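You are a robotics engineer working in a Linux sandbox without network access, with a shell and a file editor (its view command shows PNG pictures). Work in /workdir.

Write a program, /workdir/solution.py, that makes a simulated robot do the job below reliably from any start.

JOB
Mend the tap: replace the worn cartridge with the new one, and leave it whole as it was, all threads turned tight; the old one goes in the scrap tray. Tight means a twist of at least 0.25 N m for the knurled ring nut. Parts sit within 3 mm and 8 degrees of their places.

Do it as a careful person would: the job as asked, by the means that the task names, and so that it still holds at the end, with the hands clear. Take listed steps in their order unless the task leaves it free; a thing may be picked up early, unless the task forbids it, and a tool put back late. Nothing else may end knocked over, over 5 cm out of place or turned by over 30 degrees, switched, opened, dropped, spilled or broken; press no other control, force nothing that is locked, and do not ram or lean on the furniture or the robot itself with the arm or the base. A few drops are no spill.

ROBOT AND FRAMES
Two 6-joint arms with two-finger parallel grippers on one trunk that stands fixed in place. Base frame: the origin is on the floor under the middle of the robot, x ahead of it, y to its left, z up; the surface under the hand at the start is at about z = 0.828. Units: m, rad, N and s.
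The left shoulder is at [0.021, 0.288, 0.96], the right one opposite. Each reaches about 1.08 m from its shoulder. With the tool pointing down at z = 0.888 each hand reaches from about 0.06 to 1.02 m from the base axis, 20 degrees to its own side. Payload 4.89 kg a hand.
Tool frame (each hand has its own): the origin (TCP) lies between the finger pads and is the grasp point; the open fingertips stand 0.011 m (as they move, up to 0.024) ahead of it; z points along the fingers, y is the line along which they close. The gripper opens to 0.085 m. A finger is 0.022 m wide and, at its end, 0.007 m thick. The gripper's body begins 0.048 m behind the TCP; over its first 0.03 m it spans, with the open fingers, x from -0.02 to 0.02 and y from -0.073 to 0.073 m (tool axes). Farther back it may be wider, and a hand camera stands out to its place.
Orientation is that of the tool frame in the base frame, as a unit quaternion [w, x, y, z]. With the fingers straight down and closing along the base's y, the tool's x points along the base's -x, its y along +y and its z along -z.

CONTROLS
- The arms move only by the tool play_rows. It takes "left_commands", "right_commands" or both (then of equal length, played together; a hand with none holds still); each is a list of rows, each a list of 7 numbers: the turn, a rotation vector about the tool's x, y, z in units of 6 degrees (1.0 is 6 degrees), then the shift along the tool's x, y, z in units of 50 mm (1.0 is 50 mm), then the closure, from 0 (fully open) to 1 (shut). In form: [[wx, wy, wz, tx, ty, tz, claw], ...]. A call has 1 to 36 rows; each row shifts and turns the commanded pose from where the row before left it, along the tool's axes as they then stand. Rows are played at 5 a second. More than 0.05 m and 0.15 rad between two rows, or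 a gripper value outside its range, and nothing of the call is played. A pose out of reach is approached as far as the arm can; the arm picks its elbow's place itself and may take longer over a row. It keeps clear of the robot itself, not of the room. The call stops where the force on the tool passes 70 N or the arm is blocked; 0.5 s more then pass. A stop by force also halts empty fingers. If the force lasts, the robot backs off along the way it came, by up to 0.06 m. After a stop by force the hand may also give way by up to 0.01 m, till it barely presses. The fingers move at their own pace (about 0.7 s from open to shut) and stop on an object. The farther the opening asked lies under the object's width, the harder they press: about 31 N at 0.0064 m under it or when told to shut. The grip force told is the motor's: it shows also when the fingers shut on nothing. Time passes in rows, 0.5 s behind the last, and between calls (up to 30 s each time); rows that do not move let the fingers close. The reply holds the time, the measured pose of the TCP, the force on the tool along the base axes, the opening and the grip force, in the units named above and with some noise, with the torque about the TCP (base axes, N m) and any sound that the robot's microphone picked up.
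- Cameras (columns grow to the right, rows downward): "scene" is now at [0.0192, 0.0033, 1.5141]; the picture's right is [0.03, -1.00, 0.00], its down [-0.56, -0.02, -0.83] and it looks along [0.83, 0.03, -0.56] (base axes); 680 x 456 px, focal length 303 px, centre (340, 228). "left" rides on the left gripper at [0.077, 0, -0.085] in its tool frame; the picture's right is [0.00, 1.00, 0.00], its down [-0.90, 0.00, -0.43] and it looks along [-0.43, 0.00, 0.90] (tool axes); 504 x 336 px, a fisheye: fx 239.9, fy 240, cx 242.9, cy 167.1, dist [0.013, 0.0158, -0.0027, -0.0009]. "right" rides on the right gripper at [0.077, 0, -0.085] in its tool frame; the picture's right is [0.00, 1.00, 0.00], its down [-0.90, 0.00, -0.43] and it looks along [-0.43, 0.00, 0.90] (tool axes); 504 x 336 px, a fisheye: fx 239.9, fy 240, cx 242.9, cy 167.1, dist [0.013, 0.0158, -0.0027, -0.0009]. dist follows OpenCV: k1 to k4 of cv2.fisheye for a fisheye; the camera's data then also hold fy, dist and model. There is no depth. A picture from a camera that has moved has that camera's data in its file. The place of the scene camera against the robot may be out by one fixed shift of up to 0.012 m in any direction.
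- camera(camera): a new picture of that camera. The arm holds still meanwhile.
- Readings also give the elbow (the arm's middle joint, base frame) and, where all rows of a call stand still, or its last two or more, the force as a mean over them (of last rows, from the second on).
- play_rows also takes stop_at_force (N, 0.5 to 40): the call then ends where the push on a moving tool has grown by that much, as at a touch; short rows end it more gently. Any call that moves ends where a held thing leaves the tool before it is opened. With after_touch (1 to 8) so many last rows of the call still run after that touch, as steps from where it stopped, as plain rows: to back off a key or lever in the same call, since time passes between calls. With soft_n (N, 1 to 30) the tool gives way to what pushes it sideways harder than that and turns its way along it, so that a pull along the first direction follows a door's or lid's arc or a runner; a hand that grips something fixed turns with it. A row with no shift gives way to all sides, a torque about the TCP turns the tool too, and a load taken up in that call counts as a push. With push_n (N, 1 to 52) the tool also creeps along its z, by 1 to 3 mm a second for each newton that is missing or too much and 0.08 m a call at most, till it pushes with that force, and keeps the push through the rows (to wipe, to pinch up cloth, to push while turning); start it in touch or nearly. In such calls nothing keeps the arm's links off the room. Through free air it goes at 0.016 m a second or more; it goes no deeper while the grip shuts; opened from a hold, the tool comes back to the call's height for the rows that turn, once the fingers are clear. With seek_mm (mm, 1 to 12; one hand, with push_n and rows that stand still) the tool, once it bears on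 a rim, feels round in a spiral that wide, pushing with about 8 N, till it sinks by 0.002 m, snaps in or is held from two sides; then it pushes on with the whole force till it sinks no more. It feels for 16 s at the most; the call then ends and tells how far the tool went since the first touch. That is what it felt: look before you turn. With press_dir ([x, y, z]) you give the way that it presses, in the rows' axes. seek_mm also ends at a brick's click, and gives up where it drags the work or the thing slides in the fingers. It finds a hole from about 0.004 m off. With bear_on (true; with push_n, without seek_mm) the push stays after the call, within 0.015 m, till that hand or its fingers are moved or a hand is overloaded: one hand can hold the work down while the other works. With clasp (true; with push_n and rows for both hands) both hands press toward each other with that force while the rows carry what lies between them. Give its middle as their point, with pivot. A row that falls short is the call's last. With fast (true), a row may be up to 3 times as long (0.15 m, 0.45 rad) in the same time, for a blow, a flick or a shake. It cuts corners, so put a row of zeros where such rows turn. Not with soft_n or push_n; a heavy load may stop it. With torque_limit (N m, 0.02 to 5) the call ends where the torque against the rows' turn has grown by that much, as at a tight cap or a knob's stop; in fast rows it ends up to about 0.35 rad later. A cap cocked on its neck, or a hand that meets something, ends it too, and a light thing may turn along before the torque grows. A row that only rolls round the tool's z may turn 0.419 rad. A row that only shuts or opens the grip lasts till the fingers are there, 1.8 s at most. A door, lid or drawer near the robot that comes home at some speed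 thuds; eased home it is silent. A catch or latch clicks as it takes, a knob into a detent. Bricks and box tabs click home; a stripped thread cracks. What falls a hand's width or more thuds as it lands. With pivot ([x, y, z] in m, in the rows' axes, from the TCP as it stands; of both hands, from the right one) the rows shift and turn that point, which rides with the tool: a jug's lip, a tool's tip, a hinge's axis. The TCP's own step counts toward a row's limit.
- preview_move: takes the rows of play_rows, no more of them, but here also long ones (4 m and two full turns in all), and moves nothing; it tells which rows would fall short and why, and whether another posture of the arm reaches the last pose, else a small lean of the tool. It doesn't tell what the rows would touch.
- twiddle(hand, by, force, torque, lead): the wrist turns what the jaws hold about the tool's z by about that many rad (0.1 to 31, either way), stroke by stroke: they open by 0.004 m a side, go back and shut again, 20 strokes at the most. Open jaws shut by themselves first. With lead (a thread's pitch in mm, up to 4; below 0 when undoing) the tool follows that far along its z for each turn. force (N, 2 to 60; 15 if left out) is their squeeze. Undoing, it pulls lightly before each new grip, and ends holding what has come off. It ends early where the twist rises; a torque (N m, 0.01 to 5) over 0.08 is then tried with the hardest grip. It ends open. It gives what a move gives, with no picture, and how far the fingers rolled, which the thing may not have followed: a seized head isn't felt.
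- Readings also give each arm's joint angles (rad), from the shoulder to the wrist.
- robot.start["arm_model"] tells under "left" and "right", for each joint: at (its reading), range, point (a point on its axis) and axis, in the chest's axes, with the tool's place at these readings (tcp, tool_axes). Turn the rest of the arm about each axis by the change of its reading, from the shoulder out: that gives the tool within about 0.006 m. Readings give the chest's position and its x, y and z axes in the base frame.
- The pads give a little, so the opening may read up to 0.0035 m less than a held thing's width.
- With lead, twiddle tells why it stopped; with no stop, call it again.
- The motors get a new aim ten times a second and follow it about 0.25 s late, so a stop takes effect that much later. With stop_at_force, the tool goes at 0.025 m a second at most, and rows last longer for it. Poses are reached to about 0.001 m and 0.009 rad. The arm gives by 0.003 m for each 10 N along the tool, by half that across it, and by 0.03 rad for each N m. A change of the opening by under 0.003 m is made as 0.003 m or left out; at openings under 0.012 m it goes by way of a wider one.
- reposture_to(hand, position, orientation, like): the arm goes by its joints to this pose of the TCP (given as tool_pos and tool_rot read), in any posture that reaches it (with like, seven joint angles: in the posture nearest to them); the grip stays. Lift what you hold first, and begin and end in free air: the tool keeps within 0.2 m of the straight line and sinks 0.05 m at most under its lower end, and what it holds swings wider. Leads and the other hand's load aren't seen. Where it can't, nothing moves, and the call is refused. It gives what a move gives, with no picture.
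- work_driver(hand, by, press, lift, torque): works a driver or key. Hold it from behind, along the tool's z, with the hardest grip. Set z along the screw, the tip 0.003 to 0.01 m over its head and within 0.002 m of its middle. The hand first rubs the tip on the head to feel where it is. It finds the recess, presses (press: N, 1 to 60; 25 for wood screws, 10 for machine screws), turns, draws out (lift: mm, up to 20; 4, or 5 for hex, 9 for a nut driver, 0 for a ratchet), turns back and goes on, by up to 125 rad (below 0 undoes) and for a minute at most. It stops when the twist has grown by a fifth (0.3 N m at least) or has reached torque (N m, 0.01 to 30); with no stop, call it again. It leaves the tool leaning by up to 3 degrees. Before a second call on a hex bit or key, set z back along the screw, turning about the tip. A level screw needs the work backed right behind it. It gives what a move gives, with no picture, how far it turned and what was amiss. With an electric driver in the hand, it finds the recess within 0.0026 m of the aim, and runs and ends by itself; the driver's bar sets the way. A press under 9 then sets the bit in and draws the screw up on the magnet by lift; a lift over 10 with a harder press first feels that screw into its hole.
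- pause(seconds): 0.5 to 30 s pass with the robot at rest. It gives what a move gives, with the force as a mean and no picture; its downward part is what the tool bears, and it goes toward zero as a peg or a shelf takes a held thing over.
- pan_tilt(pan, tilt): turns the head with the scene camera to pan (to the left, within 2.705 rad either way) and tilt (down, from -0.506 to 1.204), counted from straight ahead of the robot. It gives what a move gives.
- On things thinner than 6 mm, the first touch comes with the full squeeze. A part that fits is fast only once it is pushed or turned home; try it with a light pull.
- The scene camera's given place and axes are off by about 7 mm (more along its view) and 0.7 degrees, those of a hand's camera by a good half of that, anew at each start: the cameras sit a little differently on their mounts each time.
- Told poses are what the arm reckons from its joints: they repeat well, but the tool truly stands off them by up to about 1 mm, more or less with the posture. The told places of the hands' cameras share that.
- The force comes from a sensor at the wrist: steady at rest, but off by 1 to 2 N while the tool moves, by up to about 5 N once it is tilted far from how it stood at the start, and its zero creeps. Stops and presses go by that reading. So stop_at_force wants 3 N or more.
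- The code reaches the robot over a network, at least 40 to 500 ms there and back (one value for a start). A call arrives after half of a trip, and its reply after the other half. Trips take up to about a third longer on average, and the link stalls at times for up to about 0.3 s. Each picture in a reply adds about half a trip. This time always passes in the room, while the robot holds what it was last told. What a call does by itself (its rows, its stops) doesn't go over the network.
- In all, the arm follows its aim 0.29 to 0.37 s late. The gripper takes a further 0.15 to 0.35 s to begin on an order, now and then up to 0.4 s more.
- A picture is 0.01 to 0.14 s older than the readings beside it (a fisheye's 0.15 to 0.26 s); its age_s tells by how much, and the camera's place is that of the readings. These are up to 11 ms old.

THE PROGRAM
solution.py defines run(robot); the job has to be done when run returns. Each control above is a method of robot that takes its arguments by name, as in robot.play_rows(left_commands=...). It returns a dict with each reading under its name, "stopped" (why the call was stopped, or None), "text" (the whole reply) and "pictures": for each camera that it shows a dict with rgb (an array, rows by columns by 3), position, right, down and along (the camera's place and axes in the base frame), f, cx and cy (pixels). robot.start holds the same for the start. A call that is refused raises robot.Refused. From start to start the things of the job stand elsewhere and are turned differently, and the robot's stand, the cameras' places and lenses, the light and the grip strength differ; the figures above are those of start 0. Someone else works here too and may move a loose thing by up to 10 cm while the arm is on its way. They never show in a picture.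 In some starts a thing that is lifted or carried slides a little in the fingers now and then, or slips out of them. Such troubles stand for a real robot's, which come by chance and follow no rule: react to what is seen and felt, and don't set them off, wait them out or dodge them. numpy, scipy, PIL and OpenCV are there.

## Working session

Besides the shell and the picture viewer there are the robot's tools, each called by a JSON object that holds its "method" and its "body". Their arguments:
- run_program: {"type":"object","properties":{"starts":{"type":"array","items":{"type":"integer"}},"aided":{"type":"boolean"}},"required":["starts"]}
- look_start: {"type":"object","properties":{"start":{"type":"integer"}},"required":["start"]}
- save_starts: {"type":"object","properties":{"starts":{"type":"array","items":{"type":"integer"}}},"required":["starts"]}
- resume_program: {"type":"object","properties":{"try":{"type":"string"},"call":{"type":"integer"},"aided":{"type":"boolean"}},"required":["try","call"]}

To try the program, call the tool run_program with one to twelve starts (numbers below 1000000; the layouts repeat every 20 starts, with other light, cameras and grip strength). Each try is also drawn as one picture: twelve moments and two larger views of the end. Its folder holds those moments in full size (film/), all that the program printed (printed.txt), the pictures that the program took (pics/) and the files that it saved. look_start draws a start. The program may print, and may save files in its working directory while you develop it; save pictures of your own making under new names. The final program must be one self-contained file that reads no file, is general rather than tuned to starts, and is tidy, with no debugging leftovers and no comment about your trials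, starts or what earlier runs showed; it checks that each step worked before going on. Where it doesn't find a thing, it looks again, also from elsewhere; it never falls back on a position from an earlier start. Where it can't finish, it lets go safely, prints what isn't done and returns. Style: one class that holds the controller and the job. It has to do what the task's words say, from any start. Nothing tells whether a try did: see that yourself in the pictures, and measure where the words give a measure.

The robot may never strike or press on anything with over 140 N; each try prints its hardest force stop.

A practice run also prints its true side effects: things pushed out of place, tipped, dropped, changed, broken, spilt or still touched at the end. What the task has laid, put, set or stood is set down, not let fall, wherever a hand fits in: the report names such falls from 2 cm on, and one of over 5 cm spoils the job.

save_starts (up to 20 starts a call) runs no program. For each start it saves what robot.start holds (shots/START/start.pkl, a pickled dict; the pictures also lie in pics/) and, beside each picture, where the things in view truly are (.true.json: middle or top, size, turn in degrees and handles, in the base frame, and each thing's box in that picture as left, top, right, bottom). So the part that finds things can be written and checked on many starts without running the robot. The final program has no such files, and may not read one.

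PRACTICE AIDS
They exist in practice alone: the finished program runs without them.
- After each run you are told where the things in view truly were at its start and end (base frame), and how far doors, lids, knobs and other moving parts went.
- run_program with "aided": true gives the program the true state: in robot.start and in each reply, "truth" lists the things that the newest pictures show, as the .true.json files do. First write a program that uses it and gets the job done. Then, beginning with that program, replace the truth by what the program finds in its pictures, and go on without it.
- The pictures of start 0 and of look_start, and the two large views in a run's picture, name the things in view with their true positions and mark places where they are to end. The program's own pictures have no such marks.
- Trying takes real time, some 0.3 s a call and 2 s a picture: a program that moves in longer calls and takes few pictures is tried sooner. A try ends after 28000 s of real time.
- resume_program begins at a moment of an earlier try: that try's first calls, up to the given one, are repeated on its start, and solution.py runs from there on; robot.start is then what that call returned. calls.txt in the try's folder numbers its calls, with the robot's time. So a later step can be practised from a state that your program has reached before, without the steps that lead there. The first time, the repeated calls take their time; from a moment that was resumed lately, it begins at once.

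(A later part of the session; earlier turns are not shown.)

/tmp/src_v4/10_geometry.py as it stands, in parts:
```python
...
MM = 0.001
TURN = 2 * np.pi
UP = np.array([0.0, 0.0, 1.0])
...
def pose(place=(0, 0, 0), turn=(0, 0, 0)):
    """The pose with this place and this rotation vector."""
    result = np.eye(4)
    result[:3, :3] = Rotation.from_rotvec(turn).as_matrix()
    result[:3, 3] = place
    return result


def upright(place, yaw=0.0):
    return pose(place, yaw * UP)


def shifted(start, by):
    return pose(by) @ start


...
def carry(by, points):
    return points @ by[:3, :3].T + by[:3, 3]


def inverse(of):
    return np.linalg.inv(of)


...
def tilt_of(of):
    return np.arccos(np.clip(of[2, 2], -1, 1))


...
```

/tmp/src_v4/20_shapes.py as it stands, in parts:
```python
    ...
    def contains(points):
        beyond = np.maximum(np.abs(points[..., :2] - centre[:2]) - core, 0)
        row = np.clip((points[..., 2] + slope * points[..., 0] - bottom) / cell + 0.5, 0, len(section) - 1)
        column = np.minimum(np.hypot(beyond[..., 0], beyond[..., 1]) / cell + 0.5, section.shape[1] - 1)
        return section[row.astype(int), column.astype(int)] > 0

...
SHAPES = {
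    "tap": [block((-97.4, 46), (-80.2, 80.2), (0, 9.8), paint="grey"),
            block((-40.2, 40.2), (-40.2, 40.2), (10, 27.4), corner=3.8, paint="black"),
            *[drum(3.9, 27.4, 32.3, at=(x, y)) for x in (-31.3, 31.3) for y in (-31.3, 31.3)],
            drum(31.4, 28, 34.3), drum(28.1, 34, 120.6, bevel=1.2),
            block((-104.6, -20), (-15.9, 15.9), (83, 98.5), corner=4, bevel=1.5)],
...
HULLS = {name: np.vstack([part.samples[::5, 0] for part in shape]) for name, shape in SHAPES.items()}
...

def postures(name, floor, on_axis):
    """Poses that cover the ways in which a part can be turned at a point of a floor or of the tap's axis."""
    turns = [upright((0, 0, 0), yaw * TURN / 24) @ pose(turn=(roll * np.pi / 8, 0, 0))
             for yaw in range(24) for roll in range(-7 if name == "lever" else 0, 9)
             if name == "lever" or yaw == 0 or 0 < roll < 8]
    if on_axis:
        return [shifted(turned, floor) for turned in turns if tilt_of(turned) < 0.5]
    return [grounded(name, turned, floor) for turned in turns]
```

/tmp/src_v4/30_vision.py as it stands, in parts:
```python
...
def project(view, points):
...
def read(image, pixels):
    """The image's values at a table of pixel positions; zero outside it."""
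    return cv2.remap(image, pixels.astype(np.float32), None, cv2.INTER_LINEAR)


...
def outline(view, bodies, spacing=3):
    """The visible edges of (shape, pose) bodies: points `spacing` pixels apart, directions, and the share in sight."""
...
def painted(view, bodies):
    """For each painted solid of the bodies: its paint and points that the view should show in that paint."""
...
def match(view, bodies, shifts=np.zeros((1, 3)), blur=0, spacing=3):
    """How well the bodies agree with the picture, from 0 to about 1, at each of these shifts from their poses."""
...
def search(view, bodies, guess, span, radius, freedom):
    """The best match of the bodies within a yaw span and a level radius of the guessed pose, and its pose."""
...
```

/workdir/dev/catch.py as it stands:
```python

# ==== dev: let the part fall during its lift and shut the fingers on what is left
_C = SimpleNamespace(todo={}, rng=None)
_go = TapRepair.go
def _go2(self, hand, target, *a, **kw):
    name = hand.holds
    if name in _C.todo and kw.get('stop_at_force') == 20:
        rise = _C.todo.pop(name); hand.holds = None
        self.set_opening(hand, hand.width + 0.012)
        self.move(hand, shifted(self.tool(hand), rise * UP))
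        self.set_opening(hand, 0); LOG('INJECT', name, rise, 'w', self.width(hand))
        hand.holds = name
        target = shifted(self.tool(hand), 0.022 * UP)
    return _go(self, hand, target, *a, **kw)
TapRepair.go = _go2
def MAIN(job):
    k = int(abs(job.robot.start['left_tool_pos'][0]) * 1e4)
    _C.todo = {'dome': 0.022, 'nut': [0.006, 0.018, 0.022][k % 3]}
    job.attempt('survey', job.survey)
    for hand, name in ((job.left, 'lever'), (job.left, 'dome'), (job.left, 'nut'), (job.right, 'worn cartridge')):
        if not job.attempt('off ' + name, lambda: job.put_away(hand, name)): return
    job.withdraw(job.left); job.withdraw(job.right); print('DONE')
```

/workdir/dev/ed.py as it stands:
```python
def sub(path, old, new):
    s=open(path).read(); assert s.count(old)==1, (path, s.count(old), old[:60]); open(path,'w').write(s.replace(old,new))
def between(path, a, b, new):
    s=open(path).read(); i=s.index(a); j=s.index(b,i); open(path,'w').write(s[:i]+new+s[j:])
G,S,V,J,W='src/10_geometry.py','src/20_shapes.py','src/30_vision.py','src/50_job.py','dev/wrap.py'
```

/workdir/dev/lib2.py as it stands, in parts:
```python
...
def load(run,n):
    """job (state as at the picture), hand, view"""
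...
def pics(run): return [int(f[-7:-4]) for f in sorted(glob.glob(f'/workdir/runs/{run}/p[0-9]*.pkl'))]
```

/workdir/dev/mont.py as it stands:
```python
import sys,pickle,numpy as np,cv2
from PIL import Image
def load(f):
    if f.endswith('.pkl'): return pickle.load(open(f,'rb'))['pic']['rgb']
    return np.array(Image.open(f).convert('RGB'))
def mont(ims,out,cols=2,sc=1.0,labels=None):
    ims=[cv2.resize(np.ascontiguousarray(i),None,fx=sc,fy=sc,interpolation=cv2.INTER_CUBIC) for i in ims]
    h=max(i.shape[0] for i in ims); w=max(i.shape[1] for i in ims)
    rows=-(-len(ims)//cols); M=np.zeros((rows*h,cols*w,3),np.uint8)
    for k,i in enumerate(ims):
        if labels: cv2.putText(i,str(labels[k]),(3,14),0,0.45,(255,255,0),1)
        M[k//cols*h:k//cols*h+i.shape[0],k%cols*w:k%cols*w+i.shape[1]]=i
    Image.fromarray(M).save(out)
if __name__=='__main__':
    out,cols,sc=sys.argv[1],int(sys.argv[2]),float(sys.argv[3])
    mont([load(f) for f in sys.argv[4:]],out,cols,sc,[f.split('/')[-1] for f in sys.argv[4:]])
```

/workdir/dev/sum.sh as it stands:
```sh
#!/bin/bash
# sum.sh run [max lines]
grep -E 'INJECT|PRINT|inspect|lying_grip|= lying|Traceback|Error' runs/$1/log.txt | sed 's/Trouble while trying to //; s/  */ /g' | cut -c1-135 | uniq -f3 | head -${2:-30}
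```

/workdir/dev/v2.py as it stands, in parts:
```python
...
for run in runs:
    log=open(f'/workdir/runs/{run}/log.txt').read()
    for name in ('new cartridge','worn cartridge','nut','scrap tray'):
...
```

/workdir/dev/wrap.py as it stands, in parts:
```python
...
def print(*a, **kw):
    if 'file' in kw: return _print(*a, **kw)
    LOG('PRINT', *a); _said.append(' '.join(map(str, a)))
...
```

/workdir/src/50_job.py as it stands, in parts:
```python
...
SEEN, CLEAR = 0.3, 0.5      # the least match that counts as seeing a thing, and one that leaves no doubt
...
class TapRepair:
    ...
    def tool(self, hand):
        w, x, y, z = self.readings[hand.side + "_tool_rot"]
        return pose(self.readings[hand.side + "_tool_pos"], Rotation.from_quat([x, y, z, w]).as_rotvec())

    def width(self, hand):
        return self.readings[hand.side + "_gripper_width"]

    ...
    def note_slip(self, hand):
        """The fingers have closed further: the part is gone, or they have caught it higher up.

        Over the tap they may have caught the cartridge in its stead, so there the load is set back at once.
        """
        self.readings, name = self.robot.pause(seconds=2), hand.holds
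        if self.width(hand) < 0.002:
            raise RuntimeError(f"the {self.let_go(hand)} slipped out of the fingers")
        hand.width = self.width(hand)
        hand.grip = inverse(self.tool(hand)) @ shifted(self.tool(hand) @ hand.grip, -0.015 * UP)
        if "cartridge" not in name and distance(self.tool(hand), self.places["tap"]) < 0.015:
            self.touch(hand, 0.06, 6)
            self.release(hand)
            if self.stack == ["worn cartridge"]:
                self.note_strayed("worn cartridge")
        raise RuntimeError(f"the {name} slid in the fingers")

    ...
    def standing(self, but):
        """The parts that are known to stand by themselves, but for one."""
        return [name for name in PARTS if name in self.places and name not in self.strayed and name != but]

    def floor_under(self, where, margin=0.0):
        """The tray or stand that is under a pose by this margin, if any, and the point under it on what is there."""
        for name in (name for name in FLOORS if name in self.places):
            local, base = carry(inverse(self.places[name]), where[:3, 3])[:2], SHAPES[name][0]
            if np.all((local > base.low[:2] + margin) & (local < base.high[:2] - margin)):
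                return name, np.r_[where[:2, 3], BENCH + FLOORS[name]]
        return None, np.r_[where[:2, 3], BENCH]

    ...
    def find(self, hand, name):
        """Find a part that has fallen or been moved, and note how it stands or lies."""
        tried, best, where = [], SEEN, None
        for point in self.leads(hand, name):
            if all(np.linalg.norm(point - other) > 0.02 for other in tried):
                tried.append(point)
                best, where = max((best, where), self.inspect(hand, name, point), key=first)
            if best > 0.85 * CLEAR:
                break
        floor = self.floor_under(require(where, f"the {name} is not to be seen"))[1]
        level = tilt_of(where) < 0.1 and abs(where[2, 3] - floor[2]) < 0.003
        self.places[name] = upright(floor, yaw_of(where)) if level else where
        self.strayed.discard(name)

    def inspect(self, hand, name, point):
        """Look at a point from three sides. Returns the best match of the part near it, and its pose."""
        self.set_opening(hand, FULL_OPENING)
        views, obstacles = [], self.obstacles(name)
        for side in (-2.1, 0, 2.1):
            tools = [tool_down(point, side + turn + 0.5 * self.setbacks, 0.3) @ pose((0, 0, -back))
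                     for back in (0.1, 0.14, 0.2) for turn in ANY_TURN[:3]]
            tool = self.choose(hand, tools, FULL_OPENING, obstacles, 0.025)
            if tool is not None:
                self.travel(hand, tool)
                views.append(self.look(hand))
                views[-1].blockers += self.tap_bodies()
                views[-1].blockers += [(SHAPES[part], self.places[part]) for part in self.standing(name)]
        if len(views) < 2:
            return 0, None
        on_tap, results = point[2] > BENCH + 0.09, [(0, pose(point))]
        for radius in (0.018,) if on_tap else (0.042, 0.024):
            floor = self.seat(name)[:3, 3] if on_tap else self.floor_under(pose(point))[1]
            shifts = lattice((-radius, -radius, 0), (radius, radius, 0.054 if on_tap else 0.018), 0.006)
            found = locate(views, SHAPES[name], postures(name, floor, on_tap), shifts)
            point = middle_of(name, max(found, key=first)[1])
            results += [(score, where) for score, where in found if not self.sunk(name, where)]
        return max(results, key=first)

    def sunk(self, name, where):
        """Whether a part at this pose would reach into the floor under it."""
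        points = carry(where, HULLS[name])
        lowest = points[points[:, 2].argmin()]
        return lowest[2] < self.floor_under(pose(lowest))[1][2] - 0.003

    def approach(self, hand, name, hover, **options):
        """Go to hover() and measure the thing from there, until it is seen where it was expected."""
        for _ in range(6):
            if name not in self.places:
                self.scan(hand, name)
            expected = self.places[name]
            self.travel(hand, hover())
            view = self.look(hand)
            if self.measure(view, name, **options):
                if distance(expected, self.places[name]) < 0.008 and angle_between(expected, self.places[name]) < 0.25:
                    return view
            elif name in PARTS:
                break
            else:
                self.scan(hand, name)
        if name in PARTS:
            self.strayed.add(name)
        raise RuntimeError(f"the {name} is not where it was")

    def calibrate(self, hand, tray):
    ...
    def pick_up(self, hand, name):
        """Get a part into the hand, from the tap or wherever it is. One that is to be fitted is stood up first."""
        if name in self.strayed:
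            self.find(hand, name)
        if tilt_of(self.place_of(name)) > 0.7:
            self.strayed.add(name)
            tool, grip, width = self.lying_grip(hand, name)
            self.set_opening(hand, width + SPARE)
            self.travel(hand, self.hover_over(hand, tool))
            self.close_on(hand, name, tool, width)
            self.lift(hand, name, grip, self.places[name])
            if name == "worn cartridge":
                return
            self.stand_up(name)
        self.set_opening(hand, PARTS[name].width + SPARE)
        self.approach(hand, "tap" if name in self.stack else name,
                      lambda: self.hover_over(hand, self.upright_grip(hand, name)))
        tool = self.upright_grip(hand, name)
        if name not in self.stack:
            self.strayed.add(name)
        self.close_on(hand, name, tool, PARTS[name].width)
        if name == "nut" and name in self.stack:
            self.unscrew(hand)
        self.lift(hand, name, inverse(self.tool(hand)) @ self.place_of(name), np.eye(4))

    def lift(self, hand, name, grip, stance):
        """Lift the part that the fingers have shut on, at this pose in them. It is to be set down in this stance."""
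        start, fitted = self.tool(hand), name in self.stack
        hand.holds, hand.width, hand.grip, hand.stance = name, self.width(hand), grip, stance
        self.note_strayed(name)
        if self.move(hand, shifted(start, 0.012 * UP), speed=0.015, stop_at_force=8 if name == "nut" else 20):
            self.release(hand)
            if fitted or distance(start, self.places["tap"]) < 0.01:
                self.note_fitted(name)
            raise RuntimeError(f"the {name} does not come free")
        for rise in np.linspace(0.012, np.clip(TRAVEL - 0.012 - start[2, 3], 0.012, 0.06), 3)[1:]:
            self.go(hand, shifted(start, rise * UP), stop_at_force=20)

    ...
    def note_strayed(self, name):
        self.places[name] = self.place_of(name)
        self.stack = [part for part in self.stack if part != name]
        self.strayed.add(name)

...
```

```bash
cd /workdir; grep -n -A22 'INJECT' runs/027_start32/log.txt | cut -c1-170 | head -60
```

```text
70: 96 t166   INJECT dome 0.022 w 0.0121
71- 97 t168   . l 2 stop_a=20 at [ 646.4   18.7 1009.5] F [ 9.8  2.4 -2.3] Tz 0.03 w12.1 the force on the tool changed by a 
72- 97 t168   > note_slip left
73- 99 t172    . l 26 stop_a=6 at [ 648.1   18.9 1008.6] F [ 1.2  1.  -2.5] Tz 0.02 w12.1 the force on the tool changed by a 
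74-100 t173    !! the dome slid in the fingers
75-100 t173  PRINT Trouble while trying to off dome: the dome slid in the fingers
76-101 t175  . l 1 stop_a=18 at [ 646.9   19.1 1041.8] F [ 0.2  0.9 -0.1] Tz 0.0 w27.6  
77-101 t175  > pick_up left dome
78-101 t175   > find left dome
79-103 t178     . l 1 at [ 647.2   19.1 1052.4] F [ 0.1  0.2 -1.1] Tz 0.01 w84.9  
80-104 t181     . l 12 at [ 643.9   47.1 1059.6] F [ 0.5  1.1 -0.6] Tz -0.01 w84.9  
81-107 t186     . l 15 at [ 616.3    3.7 1059. ] F [-0.2  1.   0. ] Tz -0.04 w84.9  
82-110 t194     . l 27 at [ 672.5   17.1 1060.5] F [ 0.8  0.1 -0.1] Tz 0.04 w84.9  
83-112 t195    = inspect left dome at [642.7  17.7 964.1] q0.63 err [-0.2 -0.6  0.6] yaw 72.3 tilt 0.5/0 cpu1
84-114 t204   . l 29 at [ 647.4   19.3 1049.3] F [0.6 0.4 0.1] Tz 0.02 w71.9  
85-116 t205   = measure dome True q0.56 err [-0.2 -0.5  0.6] yaw 72.3 tilt 0.5/0 cpu0
86-117 t206   . l 1 at [ 648.1   19.1 1023.4] F [0.2 1.  0.1] Tz 0.01 w71.9  
87-118 t209   . l 2 stop_a=8 at [647.9  19.8 974.3] F [0.3 0.1 0.2] Tz 0.02 w71.9  
88-119 t210   . l 1 stop_a=8 at [647.9  20.1 974.4] F [-0.4  0.8  0.2] Tz 0.03 w71.9  
89-121 t214   . l 5 stop_a=20 at [647.5  20.1 985.9] F [ 0.7  0.7 -1.2] Tz 0.02 w56.7  
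90-122 t215   . l 2 stop_a=20 at [ 648.    20.  1011.3] F [ 0.   1.2 -1.3] Tz 0.0 w56.7  
91-123 t217   . l 2 stop_a=20 at [ 648.1   20.1 1034.4] F [ 0.1  1.  -1.1] Tz 0.01 w56.7  
92-123 t217  > put_down left
--
129:174 t346   INJECT nut 0.022 w 0.0121
130-175 t348   . l 2 stop_a=20 at [ 647.3   19.  1018.8] F [-0.2 -0.2 -1.3] Tz 0.01 w12.1 the force on the tool changed by a 
131-175 t348   > note_slip left
132-177 t352    . l 26 stop_a=6 at [ 648.1   19.  1014.4] F [-0.7  0.8  0.1] Tz 0.02 w12.1 the force on the tool changed by a 
133-178 t353    !! the nut slid in the fingers
134-178 t353  PRINT Trouble while trying to off nut: the nut slid in the fingers
135-179 t355  . l 1 stop_a=18 at [ 648.2   19.  1041.8] F [ 0.2  0.4 -1.1] Tz 0.0 w27.9  
136-179 t355  > pick_up left nut
137-179 t355   > find left nut
138-181 t358     . l 1 at [ 647.7   19.2 1052.4] F [-0.2  0.3 -0.4] Tz 0.01 w84.9  
139-182 t360     . l 9 at [ 648.9   48.5 1056.6] F [ 0.2  1.  -0.7] Tz -0.01 w84.9  
140-185 t366     . l 15 at [ 622.7    5.8 1056.2] F [-0.7  0.5 -0.2] Tz -0.02 w84.9  
141-188 t373     . l 27 at [ 677.6   18.  1057.1] F [ 0.4  0.4 -0.7] Tz 0.04 w84.9  
142-190 t374    = inspect left nut at [648.1  19.1 961. ] q0.48 err [ 0.  -0.2  1.2] yaw 82.9 tilt 0.5/0 cpu1
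143-192 t383   . l 29 at [ 647.6   18.6 1052. ] F [0.3 0.5 0.1] Tz 0.01 w64.8  
144-194 t384   = measure nut True q0.43 err [-0.5 -0.1  1.2] yaw 82.9 tilt 0.5/0 cpu0
145-195 t386   . l 1 at [ 648.    19.2 1031.7] F [ 0.   0.5 -0.7] Tz 0.03 w64.8  
146-196 t388   . l 2 stop_a=8 at [647.4  19.2 981.6] F [-0.1  0.4  0.1] Tz 0.02 w64.8  
147-198 t392   . l 5 stop_a=8 at [647.4  19.2 981.7] F [0.2 0.7 0. ] Tz 0.03 w49.3 the force on the tool changed by a 
148-199 t393   !! the nut does not come free
149-199 t393  PRINT Trouble while trying to off nut: the nut does not come free
150-200 t396  . l 2 stop_a=18 at [ 646.8   19.3 1037.2] F [ 0.6  1.2 -0.8] Tz 0.0 w65.7  
151-200 t396  > pick_up left nut
```

```bash
cd /workdir; cat > /tmp/e.py <<'EOF'
exec(open('dev/ed.py').read())
sub(J, '''            if self.stack == ["worn cartridge"]:
                self.note_strayed("worn cartridge")
''', '''            if self.stack == ["worn cartridge"]:
                self.strayed.add("worn cartridge")
''')
sub(J, '''        tried, best, where = [], SEEN, None
''', '''        self.note_strayed(name)
        tried, best, where = [], SEEN, None
''')
sub(J, '''            self.strayed.add(name)
            self.find(hand, name)
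        if not self.in_tray''', '''            self.find(hand, name)
        if not self.in_tray''')
sub(J, '''shifted(start, rise * UP), stop_at_force=20)''', '''shifted(start, rise * UP), stop_at_force=10)''')
sub(J, 'if not self.sunk(name, where)]', 'if self.has_room(name, where)]')
between(J, '    def sunk(', '    def approach(', '''    def has_room(self, name, where):
        """Whether a part could be at this pose without reaching into the floor or into another part."""
        points = carry(where, HULLS[name])
        lowest = points[points[:, 2].argmin()]
        shared = sum(piece.contains(carry(inverse(self.places[part]), points)).mean()
                     for part in self.standing(name) for piece in SHAPES[part])
        return shared < 0.15 and lowest[2] > self.floor_under(pose(lowest))[1][2] - 0.003

''')
EOF
python /tmp/e.py; sed -i "s/== 20:/== 10:/" dev/catch.py
cat > /tmp/t.py <<'EOF'
import numpy as np
exec(''.join(open('src/'+f).read() for f in ['10_geometry.py','20_shapes.py']))
for a,b,z in [('nut','dome',.014),('nut','dome',.010),('nut','dome',0.0),('dome','nut',0),('nut','lever',.013),('dome','lever',0),('new cartridge','worn cartridge',0),('nut','new cartridge',.021),('nut','new cartridge',.025),('dome','new cartridge',.02),('lever','dome',0)]:
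    p=HULLS[a]+[0,0,z]; print(a,b,z,round(sum(s.contains(p).mean() for s in SHAPES[b]),2))
EOF
python /tmp/t.py; ./mk.sh dev/catch.py
```

```text
nut dome 0.014 0.35
nut dome 0.01 0.33
nut dome 0.0 0.0
dome nut 0 0.0
nut lever 0.013 0.28
dome lever 0 0.18
new cartridge worn cartridge 0 1.07
nut new cartridge 0.021 0.23
nut new cartridge 0.025 0.06
dome new cartridge 0.02 0.0
lever dome 0 0.31
1522 solution.py
```

{"method": "run_program", "body": {"starts": [5,7,9], "aided": true}}

```text
start 5: the program ran to its end; ended at 491 s after 248 calls; force stops 0; side effects: none; picture: runs/028_start5/film.png
truly, at the start (base frame, m): spare mixer tap middle [0.602, 0.007, 0.895], turned -111.0 degrees; new cartridge middle [0.557, 0.187, 0.868], turned 175.0 degrees; cover dome middle [0.631, -0.004, 0.964], turned -111.0 degrees; tap lever middle [0.6, 0.008, 0.999], turned -111.0 degrees; scrap tray top [0.529, -0.236, 0.832], turned -81.0 degrees; tap parts tray middle [0.564, 0.279, 0.834], turned -92.0 degrees; reading glasses middle [0.76, 0.1, 0.849], turned -78.0 degrees; measuring jug middle [0.79, 0.32, 0.9], turned 110.0 degrees; scrap tray middle [0.529, -0.236, 0.843], turned -81.0 degrees; silver ring middle [0.73, -0.04, 0.832], turned -90.0 degrees
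truly, at the end (base frame, m): spare mixer tap middle [0.602, 0.007, 0.895], turned -111.0 degrees; new cartridge middle [0.557, 0.187, 0.868], turned 175.0 degrees; knurled ring nut middle [0.62, 0.248, 0.84], turned -33.0 degrees; cover dome middle [0.53, 0.268, 0.847], turned -116.0 degrees; tap lever middle [0.539, 0.348, 0.849], turned -92.0 degrees; worn cartridge middle [0.529, -0.236, 0.868], turned -112.0 degrees; scrap tray top [0.529, -0.236, 0.832], turned -81.0 degrees; mixer tap leaflet middle [0.573, 0.66, 0.961], turned -92.0 degrees; tap parts tray middle [0.564, 0.279, 0.834], turned -92.0 degrees
truly, parts that move: battery tester test button slides from 0 (shut) to 3 (open) mm: -0 at the start, -0 to -0 on the way, -0 at the end; scent diffuser mist button slides from 0 (shut) to 3 (open) mm: -0 at the start, -0 to -0 on the way, -0 at the end; ultraviolet box lid turns from 0 (shut) to 100 (open) degrees: -0 at the start, -0 to -0 on the way, -0 at the end; top centre bench drawer slides from 0 (shut) to 380 (open) mm: 0 at the start, 0 to 0 on the way, 0 at the end; wax warmer heat dial turns from 0 (shut) to 180 (open) degrees: 0 at the start, 0 to 0 on the way, 0 at the end; middle centre bench drawer slides from 0 (shut) to 380 (open) mm: 0 at the start, 0 to 0 on the way, 0 at the end; top right bench drawer slides from 0 (shut) to 380 (open) mm: 0 at the start, 0 to 0 on the way, 0 at the end
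t 490.6 calls 248 cpu 36 troubles 2 DONE

start 7: the program ran to its end; ended at 926 s after 449 calls; force stops 0; side effects: none; picture: runs/028_start7/film.png
truly, at the start (base frame, m): spare mixer tap middle [0.57, -0.034, 0.895], turned -89.0 degrees; new cartridge middle [0.537, 0.172, 0.868], turned 77.0 degrees; cover dome middle [0.601, -0.034, 0.964], turned -89.0 degrees; tap lever middle [0.568, -0.034, 0.999], turned -89.0 degrees; scrap tray top [0.523, -0.234, 0.832], turned -71.0 degrees; tap parts tray middle [0.51, 0.276, 0.834], turned -96.0 degrees; measuring jug middle [0.74, 0.32, 0.9], turned 110.0 degrees; reading glasses middle [0.71, 0.1, 0.849], turned -78.0 degrees; scrap tray middle [0.523, -0.234, 0.843], turned -71.0 degrees
truly, at the end (base frame, m): spare mixer tap middle [0.57, -0.034, 0.895], turned -89.0 degrees; new cartridge middle [0.537, 0.172, 0.868], turned 77.0 degrees; knurled ring nut middle [0.564, 0.26, 0.84], turned -79.0 degrees; cover dome middle [0.457, 0.253, 0.847], turned -111.0 degrees; tap lever middle [0.492, 0.346, 0.849], turned -96.0 degrees; worn cartridge middle [0.524, -0.234, 0.868], turned -104.0 degrees; scrap tray top [0.523, -0.234, 0.832], turned -71.0 degrees; tap parts tray middle [0.51, 0.276, 0.834], turned -96.0 degrees; ultraviolet box start button middle [0.663, -0.56, 0.861], slid to -0.0 (shut 0.0, open 0.003); paper tissue middle [0.51, -0.7, 0.828], its own corners [[0.437, -0.656, 0.828], [0.466, -0.773, 0.828], [0.583, -0.744, 0.828], [0.554, -0.627, 0.828]], 100% lying open
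truly, parts that move: battery tester test button slides from 0 (shut) to 3 (open) mm: -0 at the start, -0 to -0 on the way, -0 at the end; scent diffuser lid turns from 0 (shut) to 110 (open) degrees: -0 at the start, -0 to -0 on the way, -0 at the end; scent diffuser mist button slides from 0 (shut) to 3 (open) mm: -0 at the start, -0 to -0 on the way, -0 at the end; ultraviolet box lid turns from 0 (shut) to 100 (open) degrees: -0 at the start, -0 to -0 on the way, -0 at the end; ultraviolet box start button slides from 0 (shut) to 3 (open) mm: -0 at the start, -0 to -0 on the way, -0 at the end; top centre bench drawer slides from 0 (shut) to 380 (open) mm: 0 at the start, 0 to 0 on the way, 0 at the end; wax warmer heat dial turns from 0 (shut) to 180 (open) degrees: 0 at the start, 0 to 0 on the way, 0 at the end; middle centre bench drawer slides from 0 (shut) to 380 (open) mm: 0 at the start, 0 to 0 on the way, 0 at the end
t 925.6 calls 449 cpu 131 troubles 3 DONE

start 9: the program ran to its end; ended at 708 s after 368 calls; force stops 0; side effects: none; picture: runs/028_start9/film.png
truly, at the start (base frame, m): spare mixer tap middle [0.527, 0.045, 0.895], turned -120.0 degrees; new cartridge middle [0.555, 0.212, 0.868], turned 61.0 degrees; cover dome middle [0.554, 0.03, 0.964], turned -120.0 degrees; tap lever middle [0.525, 0.046, 0.999], turned -120.0 degrees; scrap tray top [0.553, -0.192, 0.832], turned -100.0 degrees; scrap tray middle [0.553, -0.192, 0.843], turned -100.0 degrees; battery tester test button middle [0.696, -0.234, 0.851], slid to -0.0 (shut 0.0, open 0.003); rechargeable battery middle [0.68, -0.15, 0.853], turned -80.0 degrees; rechargeable battery middle [0.7, -0.115, 0.853], turned -80.0 degrees; battery tester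 middle [0.73, -0.23, 0.848], turned -84.0 degrees; ultraviolet box lid middle [0.734, -0.43, 0.885], turned to -0.0 degrees (shut 0.0, open 100.0)
truly, at the end (base frame, m): spare mixer tap middle [0.527, 0.045, 0.895], turned -120.0 degrees; new cartridge middle [0.555, 0.212, 0.868], turned 61.0 degrees; knurled ring nut middle [0.565, 0.312, 0.84], turned -155.0 degrees; cover dome middle [0.461, 0.264, 0.847], turned -143.0 degrees; tap lever middle [0.472, 0.371, 0.849], turned -114.0 degrees; worn cartridge middle [0.552, -0.193, 0.868], turned -150.0 degrees; scrap tray top [0.553, -0.192, 0.832], turned -100.0 degrees; tap parts tray middle [0.507, 0.316, 0.834], turned -84.0 degrees; mixer tap leaflet middle [0.505, 0.701, 0.961], turned -88.0 degrees; paper tissue middle [0.51, -0.65, 0.828], its own corners [[0.437, -0.606, 0.828], [0.466, -0.723, 0.828], [0.583, -0.694, 0.828], [0.554, -0.577, 0.828]], 100% lying open; ultraviolet box start button middle [0.663, -0.51, 0.861], slid to -0.0 (shut 0.0, open 0.003)
truly, parts that move: battery tester test button slides from 0 (shut) to 3 (open) mm: -0 at the start, -0 to -0 on the way, -0 at the end; ultraviolet box lid turns from 0 (shut) to 100 (open) degrees: -0 at the start, -0 to -0 on the way, -0 at the end; ultraviolet box start button slides from 0 (shut) to 3 (open) mm: -0 at the start, -0 to -0 on the way, -0 at the end; top centre bench drawer slides from 0 (shut) to 380 (open) mm: 0 at the start, 0 to 0 on the way, 0 at the end; scent diffuser mist button slides from 0 (shut) to 3 (open) mm: -0 at the start, -0 to -0 on the way, -0 at the end; wax warmer heat dial turns from 0 (shut) to 180 (open) degrees: 0 at the start, 0 to 0 on the way, 0 at the end; middle centre bench drawer slides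 from 0 (shut) to 380 (open) mm: 0 at the start, 0 to 0 on the way, 0 at the end; top right bench drawer slides from 0 (shut) to 380 (open) mm: 0 at the start, 0 to 0 on the way, 0 at the end
t 708.3 calls 368 cpu 82 troubles 4 DONE
```

```bash
cd /workdir; for r in 028_start5 028_start7 028_start9; do echo == $r; dev/sum.sh $r 16; done
```

```text
== 028_start5
 94 t167 INJECT dome 0.022 w 0.012
 98 t174 PRINT off dome: the dome slid in the fingers
110 t196 = inspect left dome at [629.7 -3.3 964.1] q0.67 err [-0.1 0.4 -0.6] yaw 24.1 tilt 0.8/0 cpu1
167 t346 INJECT nut 0.006 w 0.0228
171 t353 PRINT off nut: the nut slid in the fingers
183 t375 = inspect left nut at [629.5 -3.6 961. ] q0.52 err [-1.2 0.4 0.3] yaw -89.0 tilt 0.8/0 cpu1
220 t444 = inspect right worn cartridge at [628.3 -3.6 965.6] q0.46 err [ 0.2 -1.2 -0.3] yaw 1.6 tilt 0.8/0 cpu2
248 t491 PRINT DONE
== 028_start7
 93 t172 INJECT dome 0.022 w 0.0119
 97 t178 PRINT off dome: the dome slid in the fingers
109 t201 = inspect left dome at [599.6 -33. 964.1] q0.65 err [-0.9 0.2 -0.6] yaw -43.9 tilt 1.4/0 cpu1
169 t357 INJECT nut 0.022 w 0.0119
173 t364 PRINT off nut: the nut slid in the fingers
185 t386 = inspect left nut at [599.6 -33.2 961. ] q0.54 err [-1.1 0.8 -0.1] yaw 149.2 tilt 1.5/0 cpu1
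194 t406 PRINT off nut: the nut does not come free
248 t511 = inspect right worn cartridge at [598. -33. 965.6] q0.41 err [1.1 0.4 0.1] yaw 2.6 tilt 0.3/0 cpu2
267 t545 = inspect right worn cartridge at [ 667.5 -125. 848. ] q0.13 err [ 61. -84.4 -88.2] yaw 30.5 tilt 154.2/0 cpu10
278 t573 = inspect right worn cartridge at [507.5 243. 848. ] q0.39 err [-60.7 290.5 -98.9] yaw -70.0 tilt 131.8/0 cpu7
294 t608 = inspect right worn cartridge at [491.5 195. 848. ] q0.21 err [-71.5 281.3 -96.4] yaw -76.6 tilt 134.7/0 cpu11
309 t641 = inspect right worn cartridge at [499.5 275. 848. ] q0.39 err [ -61.4 294.2 -100.1] yaw -89.2 tilt 131.4/0 cpu7
325 t675 = inspect right worn cartridge at [499.5 219. 848. ] q0.19 err [-132.1 308.5 -92.1] yaw 170.6 tilt 164.2/0 cpu10
345 t717 = inspect right worn cartridge at [ 683.5 -109. 848. ] q0.14 err [ 56.5 -64. -101.6] yaw 28.9 tilt 159.9/0 cpu10
361 t754 = inspect right worn cartridge at [ 627.5 -117. 848. ] q0.12 err [ 51.3 -71.6 -92. ] yaw 11.3 tilt 151.9/0 cpu10
376 t788 = inspect right worn cartridge at [555.5 315. 848. ] q0.38 err [-51.3 304.2 -99.2] yaw -105.0 tilt 135.5/0 cpu7
== 028_start9
 93 t154 INJECT dome 0.022 w 0.0119
 97 t161 PRINT off dome: the dome slid in the fingers
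109 t182 = inspect left dome at [554.7 29.7 964.1] q0.72 err [ 0.6 -0. 0.1] yaw -32.6 tilt 0.9/0 cpu1
169 t330 INJECT nut 0.018 w 0.0119
173 t337 PRINT off nut: the nut slid in the fingers
185 t357 = inspect left nut at [554.5 29.7 961. ] q0.58 err [ 0.6 -0.4 0.9] yaw 30.2 tilt 0.2/0 cpu1
196 t379 PRINT off nut: the nut does not come free
248 t477 = inspect right worn cartridge at [553.7 29.8 965.6] q0.37 err [-0.6 -0.9 -0.3] yaw 15.3 tilt 0.6/0 cpu2
267 t505 = inspect right worn cartridge at [462.3 9.8 848. ] q0.26 err [-41.2 7.1 -86.1] yaw -24.6 tilt 122.8/0 cpu9
283 t540 = inspect right worn cartridge at [614.3 -62.2 848. ] q0.17 err [ 69.8 -140.4 -83.2] yaw -149.5 tilt 157.2/0 cpu10
299 t577 = inspect right worn cartridge at [382.3 -30.2 848. ] q0.12 err [-127.9 -30. -101.5] yaw -59.5 tilt 131.1/0 cpu11
314 t610 = inspect right worn cartridge at [510.3 289.8 848. ] q0.38 err [-15.2 275.8 -99. ] yaw -43.0 tilt 132.1/0 cpu7
325 t634 = inspect right worn cartridge at [502.3 233.8 848. ] q0.36 err [-114. 226.3 -91.6] yaw -30.9 tilt 164.6/0 cpu7
330 t649 PRINT off worn cartridge: the right hand fell short of its aim
340 t665 = inspect right worn cartridge at [553.7 29.8 965.6] q0.47 err [-0.7 -0.9 -0.2] yaw 19.7 tilt 0.9/0 cpu2
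368 t708 PRINT DONE
```

```bash
cd /workdir; cat dev/lib2.py; ls dev; ls runs/028_start9/*.pkl | tr '\n' ' ' | sed 's/runs.028_start9.//g'
```

```text
import sys,glob,pickle,time,json,copy
sys.path.insert(0,'/workdir/dev')
for _f in sorted(glob.glob('/workdir/src/*.py')): exec(compile(open(_f).read(),_f,'exec'))
from mont import mont
_src=open('/workdir/dev/lib.py').read().split('\n'); exec('\n'.join(_src[4:]))
cv2.setNumThreads(1)
def load(run,n):
    """job (state as at the picture), hand, view"""
    d=pickle.load(open(f'/workdir/runs/{run}/p{n:03d}.pkl','rb')); p=d['pic']; r=d['read']; st=d['state']
    j=TapRepair.__new__(TapRepair); j.readings=r; j.first_views=[]; j.sounds=[]
    for k,v in st.items():
        if k!='hands': setattr(j,k,v)
    j.left=SimpleNamespace(**st['hands']['left']); j.right=SimpleNamespace(**st['hands']['right'])
    h=min((j.left,j.right),key=lambda h:np.linalg.norm(np.array(r[h.side+'_tool_pos'])-p['position']))
    v=make_view(p,np.eye(4) if h.mount is None or p.get('dist') is None else h.mount,[(gripper(j.width(h)),j.tool(h))]); v.rgb=p['rgb']
    v.truth={t['name']:t for t in d['truth'] or [] if 'tilt' in t}
    return j,h,v
def pics(run): return [int(f[-7:-4]) for f in sorted(glob.glob(f'/workdir/runs/{run}/p[0-9]*.pkl'))]
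a1.py
base.py
c1.py
c2.py
cal.py
catch.py
crop.py
dims.json
e1.py
e2.py
e3.py
e4.py
e5.py
e6.py
e7.py
e8.py
e9.py
ed.py
events.py
h1.py
h2.py
h3.py
inject.py
lay.py
lib.py
lib2.py
mont.py
mounts.pkl
p1.py
sum.sh
t1.py
t10.py
t11.py
t2.py
t3.py
t4.py
t5.py
t6.py
t7.py
t8.py
t9.py
tri.py
tune.py
u1.py
u2.py
u3.py
u4.py
v1.py
v2.py
v3.py
wrap.py
p001.pkl p006.pkl p009.pkl p012.pkl p015.pkl p018.pkl p021.pkl p024.pkl p027.pkl p030.pkl p035.pkl p038.pkl p041.pkl p044.pkl p047.pkl p050.pkl p053.pkl p056.pkl p060.pkl p071.pkl p079.pkl p086.pkl p103.pkl p106.pkl p109.pkl p113.pkl p126.pkl p134.pkl p140.pkl p179.pkl p182.pkl p185.pkl p189.pkl p202.pkl p226.pkl p234.pkl p242.pkl p245.pkl p248.pkl p252.pkl p257.pkl p262.pkl p267.pkl p273.pkl p278.pkl p283.pkl p289.pkl p294.pkl p299.pkl p304.pkl p309.pkl p314.pkl p320.pkl p325.pkl p334.pkl p337.pkl p340.pkl p344.pkl p355.pkl p363.pkl 
```

```bash
cd /workdir; cat > /tmp/e.py <<'EOF'
exec(open('dev/ed.py').read())
between(S, 'def postures(', '    if on_axis:', '''def postures(name, floor, on_axis):
    """Poses that cover the ways in which a part can be turned at a point of a floor or of the tap's axis."""
    turned_part = name in ("nut", "dome")
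    turns = [upright((0, 0, 0), yaw * TURN / 24) @ pose(turn=(roll * np.pi / 8, 0, 0)) for yaw in range(24)
             for roll in range(-7 if name == "lever" else 0, 6 if "cartridge" in name else 9)
             if not turned_part or yaw == 0 or 0 < roll < 8]
''')
between(J, '    def has_room(', '    def approach(', '''    def can_rest(self, name, where):
        """Whether a part could be at this pose: not in the floor, not in another part, and not on its stem."""
        points = carry(where, HULLS[name])
        lowest = points[points[:, 2].argmin()]
        shared = sum(piece.contains(carry(inverse(self.places[part]), points)).mean()
                     for part in self.standing(name) for piece in SHAPES[part])
        return (lowest[2] > self.floor_under(pose(lowest))[1][2] - 0.003 and shared < 0.15
                and ("cartridge" not in name or tilt_of(where) < 2.1))

''')
sub(J, 'self.has_room(', 'self.can_rest(')
EOF
python /tmp/e.py
cat > dev/i1.py <<'EOF'
exec(open('/workdir/dev/lib2.py').read())
import re
_TN={'lever':'tap lever','dome':'cover dome','nut':'knurled ring nut','new cartridge':'new cartridge','worn cartridge':'worn cartridge'}
_OFF={'lever':(-.0325,.0175),'dome':(0,.0155),'nut':(0,.008),'new cartridge':(-.0015,.036),'worn cartridge':(-.0015,.036)}
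pat=sys.argv[1]
for run in sys.argv[2:]:
    run=run.replace('runs/',''); P=pics(run); prev=0
    for l in open(f'/workdir/runs/{run}/log.txt'):
        m=re.match(r'\s*(\d+) t.*= inspect (left|right) (.*) at \[(.*?)\] q(-?[\d.]+)',l)
        if not m: continue
        n=int(m[1]); name=m[3]; point=np.array(m[4].split(),float)*MM
        ns=[p for p in P if max(prev,n-14)<p<=n][-3:]; prev=n
        if not re.search(pat,name): continue
        L=[load(run,k) for k in ns]; L=[x for x in L if x[0].width(x[1])>.08 and x[1].side==m[2] and x[0].tool(x[1])[2,2]>-.97]
        if len(L)<2: continue
        j,h,_=L[-1]; vs=[x[2] for x in L]; truth=vs[-1].truth.get(_TN[name]); q=list(vs)
        j.travel=j.set_opening=lambda *a:None; j.choose=lambda *a:(1 if q else None); j.look=lambda h:q.pop(0)
        t=time.time(); s,w=j.inspect(h,name,point)
        c=carry(w,np.array([_OFF[name][0],0,_OFF[name][1]])); e=np.linalg.norm(c-truth['centre'])/MM if truth else -1
        print(run,n,name,'tap' if point[2]>.92 else '   ','old',m[5],'new %.2f'%s,'TRUE ' if 0<=e<8 else 'false','e%.0f tilt %.0f/%s'%(e,np.degrees(tilt_of(w)),truth and truth['tilt']),len(vs),'%.0fs'%(time.time()-t),flush=True)
EOF
export OMP_NUM_THREADS=1 OPENBLAS_NUM_THREADS=1; grep -c 'inspect .* .*cartridge' runs/*/log.txt | grep -v ':0' | tr '\n' ' '; (python dev/i1.py cartridge 028_start5 028_start7 > /tmp/o1 & python dev/i1.py cartridge 028_start9 027_start32 027_start12 > /tmp/o2; wait); cat /tmp/o1 /tmp/o2
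```

```text
runs/017_start13/log.txt:1 runs/017_start6/log.txt:1 runs/017_start9/log.txt:30 runs/024_start3/log.txt:2 runs/024_start7/log.txt:1 runs/024_start8/log.txt:1 runs/025_start33/log.txt:3 runs/027_start12/log.txt:1 runs/027_start32/log.txt:1 runs/028_start5/log.txt:1 runs/028_start7/log.txt:11 runs/028_start9/log.txt:7 028_start5 220 worn cartridge tap old 0.46 new 0.47 TRUE  e1 tilt 1/0 3 2s
028_start7 248 worn cartridge tap old 0.41 new 0.43 TRUE  e4 tilt 0/0 3 2s
028_start7 267 worn cartridge     old 0.13 new 0.11 false e119 tilt 114/0 3 9s
028_start7 278 worn cartridge     old 0.39 new 0.34 false e311 tilt 118/0 2 6s
028_start7 294 worn cartridge     old 0.21 new 0.18 false e318 tilt 116/0 3 8s
028_start7 309 worn cartridge     old 0.39 new 0.33 false e321 tilt 119/0 2 6s
028_start7 325 worn cartridge     old 0.19 new 0.19 false e299 tilt 114/0 3 8s
028_start7 345 worn cartridge     old 0.14 new 0.10 false e143 tilt 111/0 3 8s
028_start7 361 worn cartridge     old 0.12 new 0.11 false e121 tilt 116/0 3 9s
028_start7 376 worn cartridge     old 0.38 new 0.25 false e316 tilt 106/0 2 6s
028_start7 392 worn cartridge     old 0.19 new 0.12 false e104 tilt 116/0 3 9s
028_start7 412 worn cartridge     old 0.22 new 0.13 false e156 tilt 113/0 3 8s
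028_start9 248 worn cartridge tap old 0.37 new 0.42 TRUE  e3 tilt 0/0 3 2s
028_start9 267 worn cartridge     old 0.26 new 0.19 false e95 tilt 111/0 3 8s
028_start9 283 worn cartridge     old 0.17 new 0.10 false e164 tilt 110/0 3 8s
028_start9 299 worn cartridge     old 0.12 new 0.09 false e179 tilt 116/0 3 8s
028_start9 314 worn cartridge     old 0.38 new 0.33 false e294 tilt 116/0 2 6s
028_start9 325 worn cartridge     old 0.36 new 0.21 false e259 tilt 114/0 2 6s
028_start9 340 worn cartridge tap old 0.47 new 0.53 TRUE  e2 tilt 1/0 3 2s
027_start32 249 worn cartridge tap old 0.55 new 0.57 TRUE  e3 tilt 1/0 3 2s
027_start12 244 worn cartridge tap old 0.52 new 0.54 TRUE  e3 tilt 1/0 3 2s
```

```bash
cd /workdir; sed -n 5,40p dev/lib.py | cut -c1-200; cat dev/mont.py | head -20; cat > /tmp/t.py <<'EOF'
exec(open('/workdir/dev/lib2.py').read())
ims=[]
for run,ns,point in (('028_start9',(309,314),[510.3,289.8,848]),('028_start9',(242,245,248),[553.7,29.8,965.6])):
    L=[load(run,k) for k in ns]; j,h,_=L[-1]; vs=[x[2] for x in L]; q=list(vs)
    j.travel=j.set_opening=lambda *a:None; j.choose=lambda *a:(1 if q else None); j.look=lambda h:q.pop(0)
    s,w=j.inspect(h,'worn cartridge',np.array(point)*MM)
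    for v in vs:
        b=[(SHAPES['worn cartridge'],w)]; p,d,sh=outline(v,b); print(s,match(v,b),len(p),sh,[(a,len(x)) for a,x in painted(v,b)])
        im=cv2.resize(np.array(v.rgb),None,fx=3,fy=3,interpolation=cv2.INTER_CUBIC); px=(project(v,p)+.5)*3
        for x,y in px: cv2.circle(im,(int(x),int(y)),1,(255,0,255),-1)
        c=px.mean(0).astype(int); im=cv2.copyMakeBorder(im,200,200,200,200,0); ims.append(im[c[1]:c[1]+400,c[0]:c[0]+400])
ims.append(ims[0]*0)
cv2.imwrite('/workdir/view/a.png',np.vstack([np.hstack(ims[:3]),np.hstack(ims[3:6])])[...,::-1])
EOF
python /tmp/t.py
```

```text
np.set_printoptions(precision=2,suppress=True,linewidth=200)
def q2pose(p,q):
    T=pose(p); T[:3,:3]=Rotation.from_quat([q[1],q[2],q[3],q[0]]).as_matrix(); return T
def loadv(run,name,mount=None,hand=None):
    d=pickle.load(open(f'{run}/{name}.pkl','rb')); p=d['pic']; r=d['read']
    if hand is None: hand=min(('left','right'),key=lambda h:np.linalg.norm(np.array(r[h+'_tool_pos'])-p['position']))
    T=q2pose(r[hand+'_tool_pos'],r[hand+'_tool_rot']); w=r[hand+'_gripper_width']
    v=make_view(p,np.eye(4) if mount is None else mount,[(gripper(w),T)]); v.rgb=p['rgb']; v.tool=T; v.name=name
    v.truth={t['name']:t for t in d['truth'] or [] if 'tilt' in t}; return v
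TN={'tap':'spare mixer tap','lever':'tap lever','dome':'cover dome','nut':'knurled ring nut','new cartridge':'new cartridge','worn cartridge':'worn cartridge','parts tray':'tap parts tray','scrap tray
OFF={'tap':(-.031,.0675),'lever':(-.0325,.0175),'dome':(0,.0155),'nut':(0,.008),'new cartridge':(-.0015,.036),'worn cartridge':(-.0015,.036),'parts tray':(0,.0065),'scrap tray':(0,.015)}
def tpose(truth,n):
    t=truth[TN[n]]; return upright(t['centre'],np.radians(t['yaw']+90))@pose((-OFF[n][0],0,-OFF[n][1]))
def G(bodies,T,free): return SimpleNamespace(bodies=bodies,pose=T,freedom=np.diag(free) if np.ndim(free)==1 else free)
def B(n,z=0): return (SHAPES[n],pose((0,0,z)))
def draw(v,bodies,sc=2.5,size=None,spacing=3):
    im=cv2.resize(v.rgb,None,fx=sc,fy=sc,interpolation=cv2.INTER_CUBIC); P=outline(v,bodies,spacing)[0]
    if len(P)==0: return im if size is None else im[:int(size*sc),:int(size*sc)]
    uv=(project(v,P)+.5)*sc-.5
    for u in uv: cv2.circle(im,(int(u[0]*8),int(u[1]*8)),7,(0,255,0),-1,cv2.LINE_AA,3)
    if size:
        s=int(size*sc); c=(uv.min(0)+uv.max(0))/2; x0=int(np.clip(c[0]-s/2,0,im.shape[1]-s)); y0=int(np.clip(c[1]-s/2,0,im.shape[0]-s)); im=im[y0:y0+s,x0:x0+s]
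    return im
RUNS=sorted(glob.glob('/workdir/runs/013_*'))+['/workdir/runs/009_start0']
PLANAR=[.02,.02,.001,0,0,.2]
import sys,pickle,numpy as np,cv2
from PIL import Image
def load(f):
    if f.endswith('.pkl'): return pickle.load(open(f,'rb'))['pic']['rgb']
    return np.array(Image.open(f).convert('RGB'))
def mont(ims,out,cols=2,sc=1.0,labels=None):
    ims=[cv2.resize(np.ascontiguousarray(i),None,fx=sc,fy=sc,interpolation=cv2.INTER_CUBIC) for i in ims]
    h=max(i.shape[0] for i in ims); w=max(i.shape[1] for i in ims)
    rows=-(-len(ims)//cols); M=np.zeros((rows*h,cols*w,3),np.uint8)
    for k,i in enumerate(ims):
        if labels: cv2.putText(i,str(labels[k]),(3,14),0,0.45,(255,255,0),1)
        M[k//cols*h:k//cols*h+i.shape[0],k%cols*w:k%cols*w+i.shape[1]]=i
    Image.fromarray(M).save(out)
if __name__=='__main__':
    out,cols,sc=sys.argv[1],int(sys.argv[2]),float(sys.argv[3])
    mont([load(f) for f in sys.argv[4:]],out,cols,sc,[f.split('/')[-1] for f in sys.argv[4:]])
0.3286092002975005 [0.61] 63 1.0 []
0.3286092002975005 [0.05] 126 1.0 [('brass', 20), ('green', 20)]
0.4237661442725143 [0.38] 97 0.7348484848484849 [('brass', 20), ('green', 20)]
0.4237661442725143 [0.52] 99 0.7557251908396947 [('brass', 20), ('green', 20)]
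0.4237661442725143 [0.38] 103 0.7518248175182481 [('brass', 20), ('green', 20)]
```

View /workdir/view/a.png

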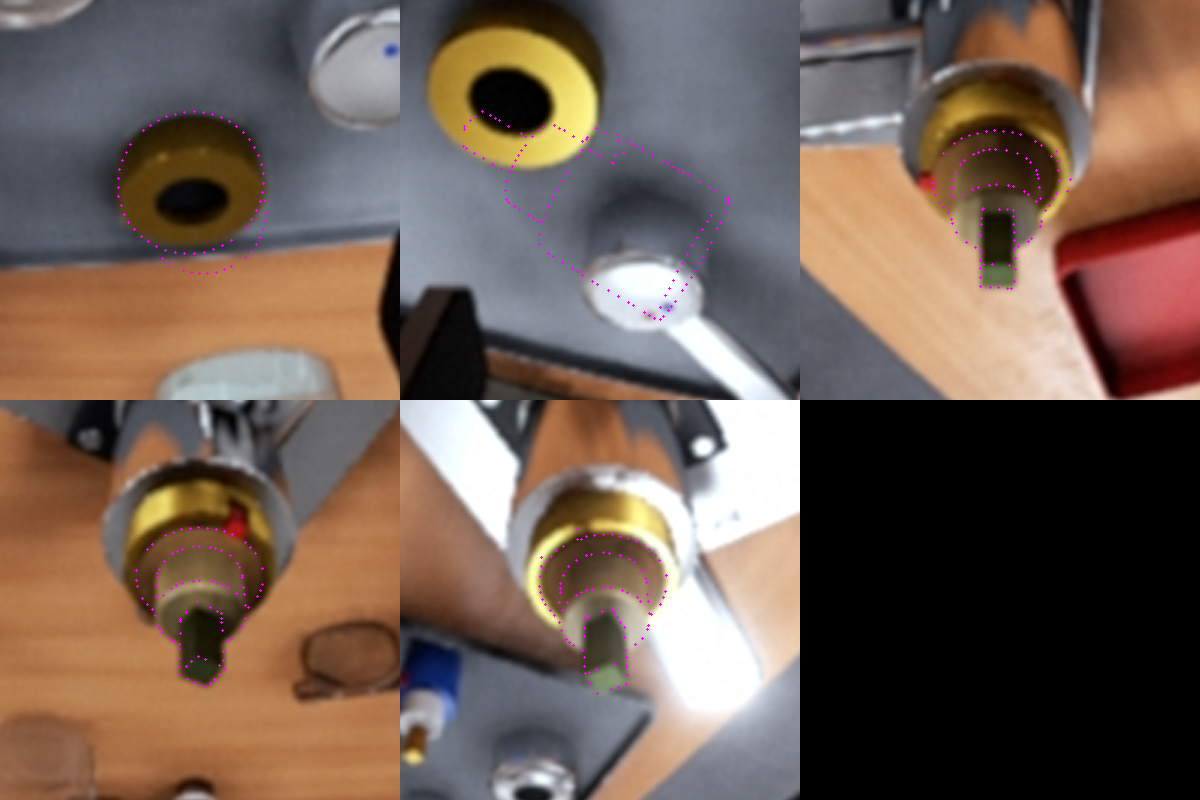

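```bash
cd /workdir; export OMP_NUM_THREADS=1 OPENBLAS_NUM_THREADS=1; python - <<'EOF'
s=open('dev/i1.py').read()
s=s.replace("pat=sys.argv[1]","""pat=sys.argv[1]; OUT=[]; REC=[]
_loc=locate
def locate(views,shape,*a):
    f=_loc(views,shape,*a); REC.extend(([float(match(v,[(shape,w)])[0]) for v in views],w) for _,w in f); return f""")
s=s.replace("t=time.time(); s,w","REC.clear(); t=time.time(); s,w")
s+="""        OUT.append((run,n,name,point[2]>.92,[(sc,np.linalg.norm(carry(w,np.array([_OFF[name][0],0,_OFF[name][1]]))-truth['centre'])/MM if truth else -1,j.can_rest(name,w)) for sc,w in REC]))
        pickle.dump(OUT,open('/tmp/insp_%s.pkl'%sys.argv[2].replace('runs/',''),'wb'))
"""
open('dev/i2.py','w').write(s)
EOF
grep -c '= inspect' runs/0[12][0-9]*/log.txt | grep -v ':0' | sed 's/runs.//; s/.log.txt//' | tr '\n' ' '
```

```text
016_start7:2 017_start10:1 017_start13:1 017_start19:2 017_start6:2 017_start9:30 018_start12:1 019_start0:1 019_start11:11 019_start3:3 019_start5:9 021_start20:1 021_start21:1 021_start23:1 021_start26:1 021_start27:1 022_start10:1 022_start4:1 023_start1:4 023_start10:4 023_start4:2 024_start3:3 024_start7:2 024_start8:2 025_start33:3 025_start35:1 027_start12:3 027_start32:3 027_start5:13 028_start5:3 028_start7:13 028_start9:9 
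```

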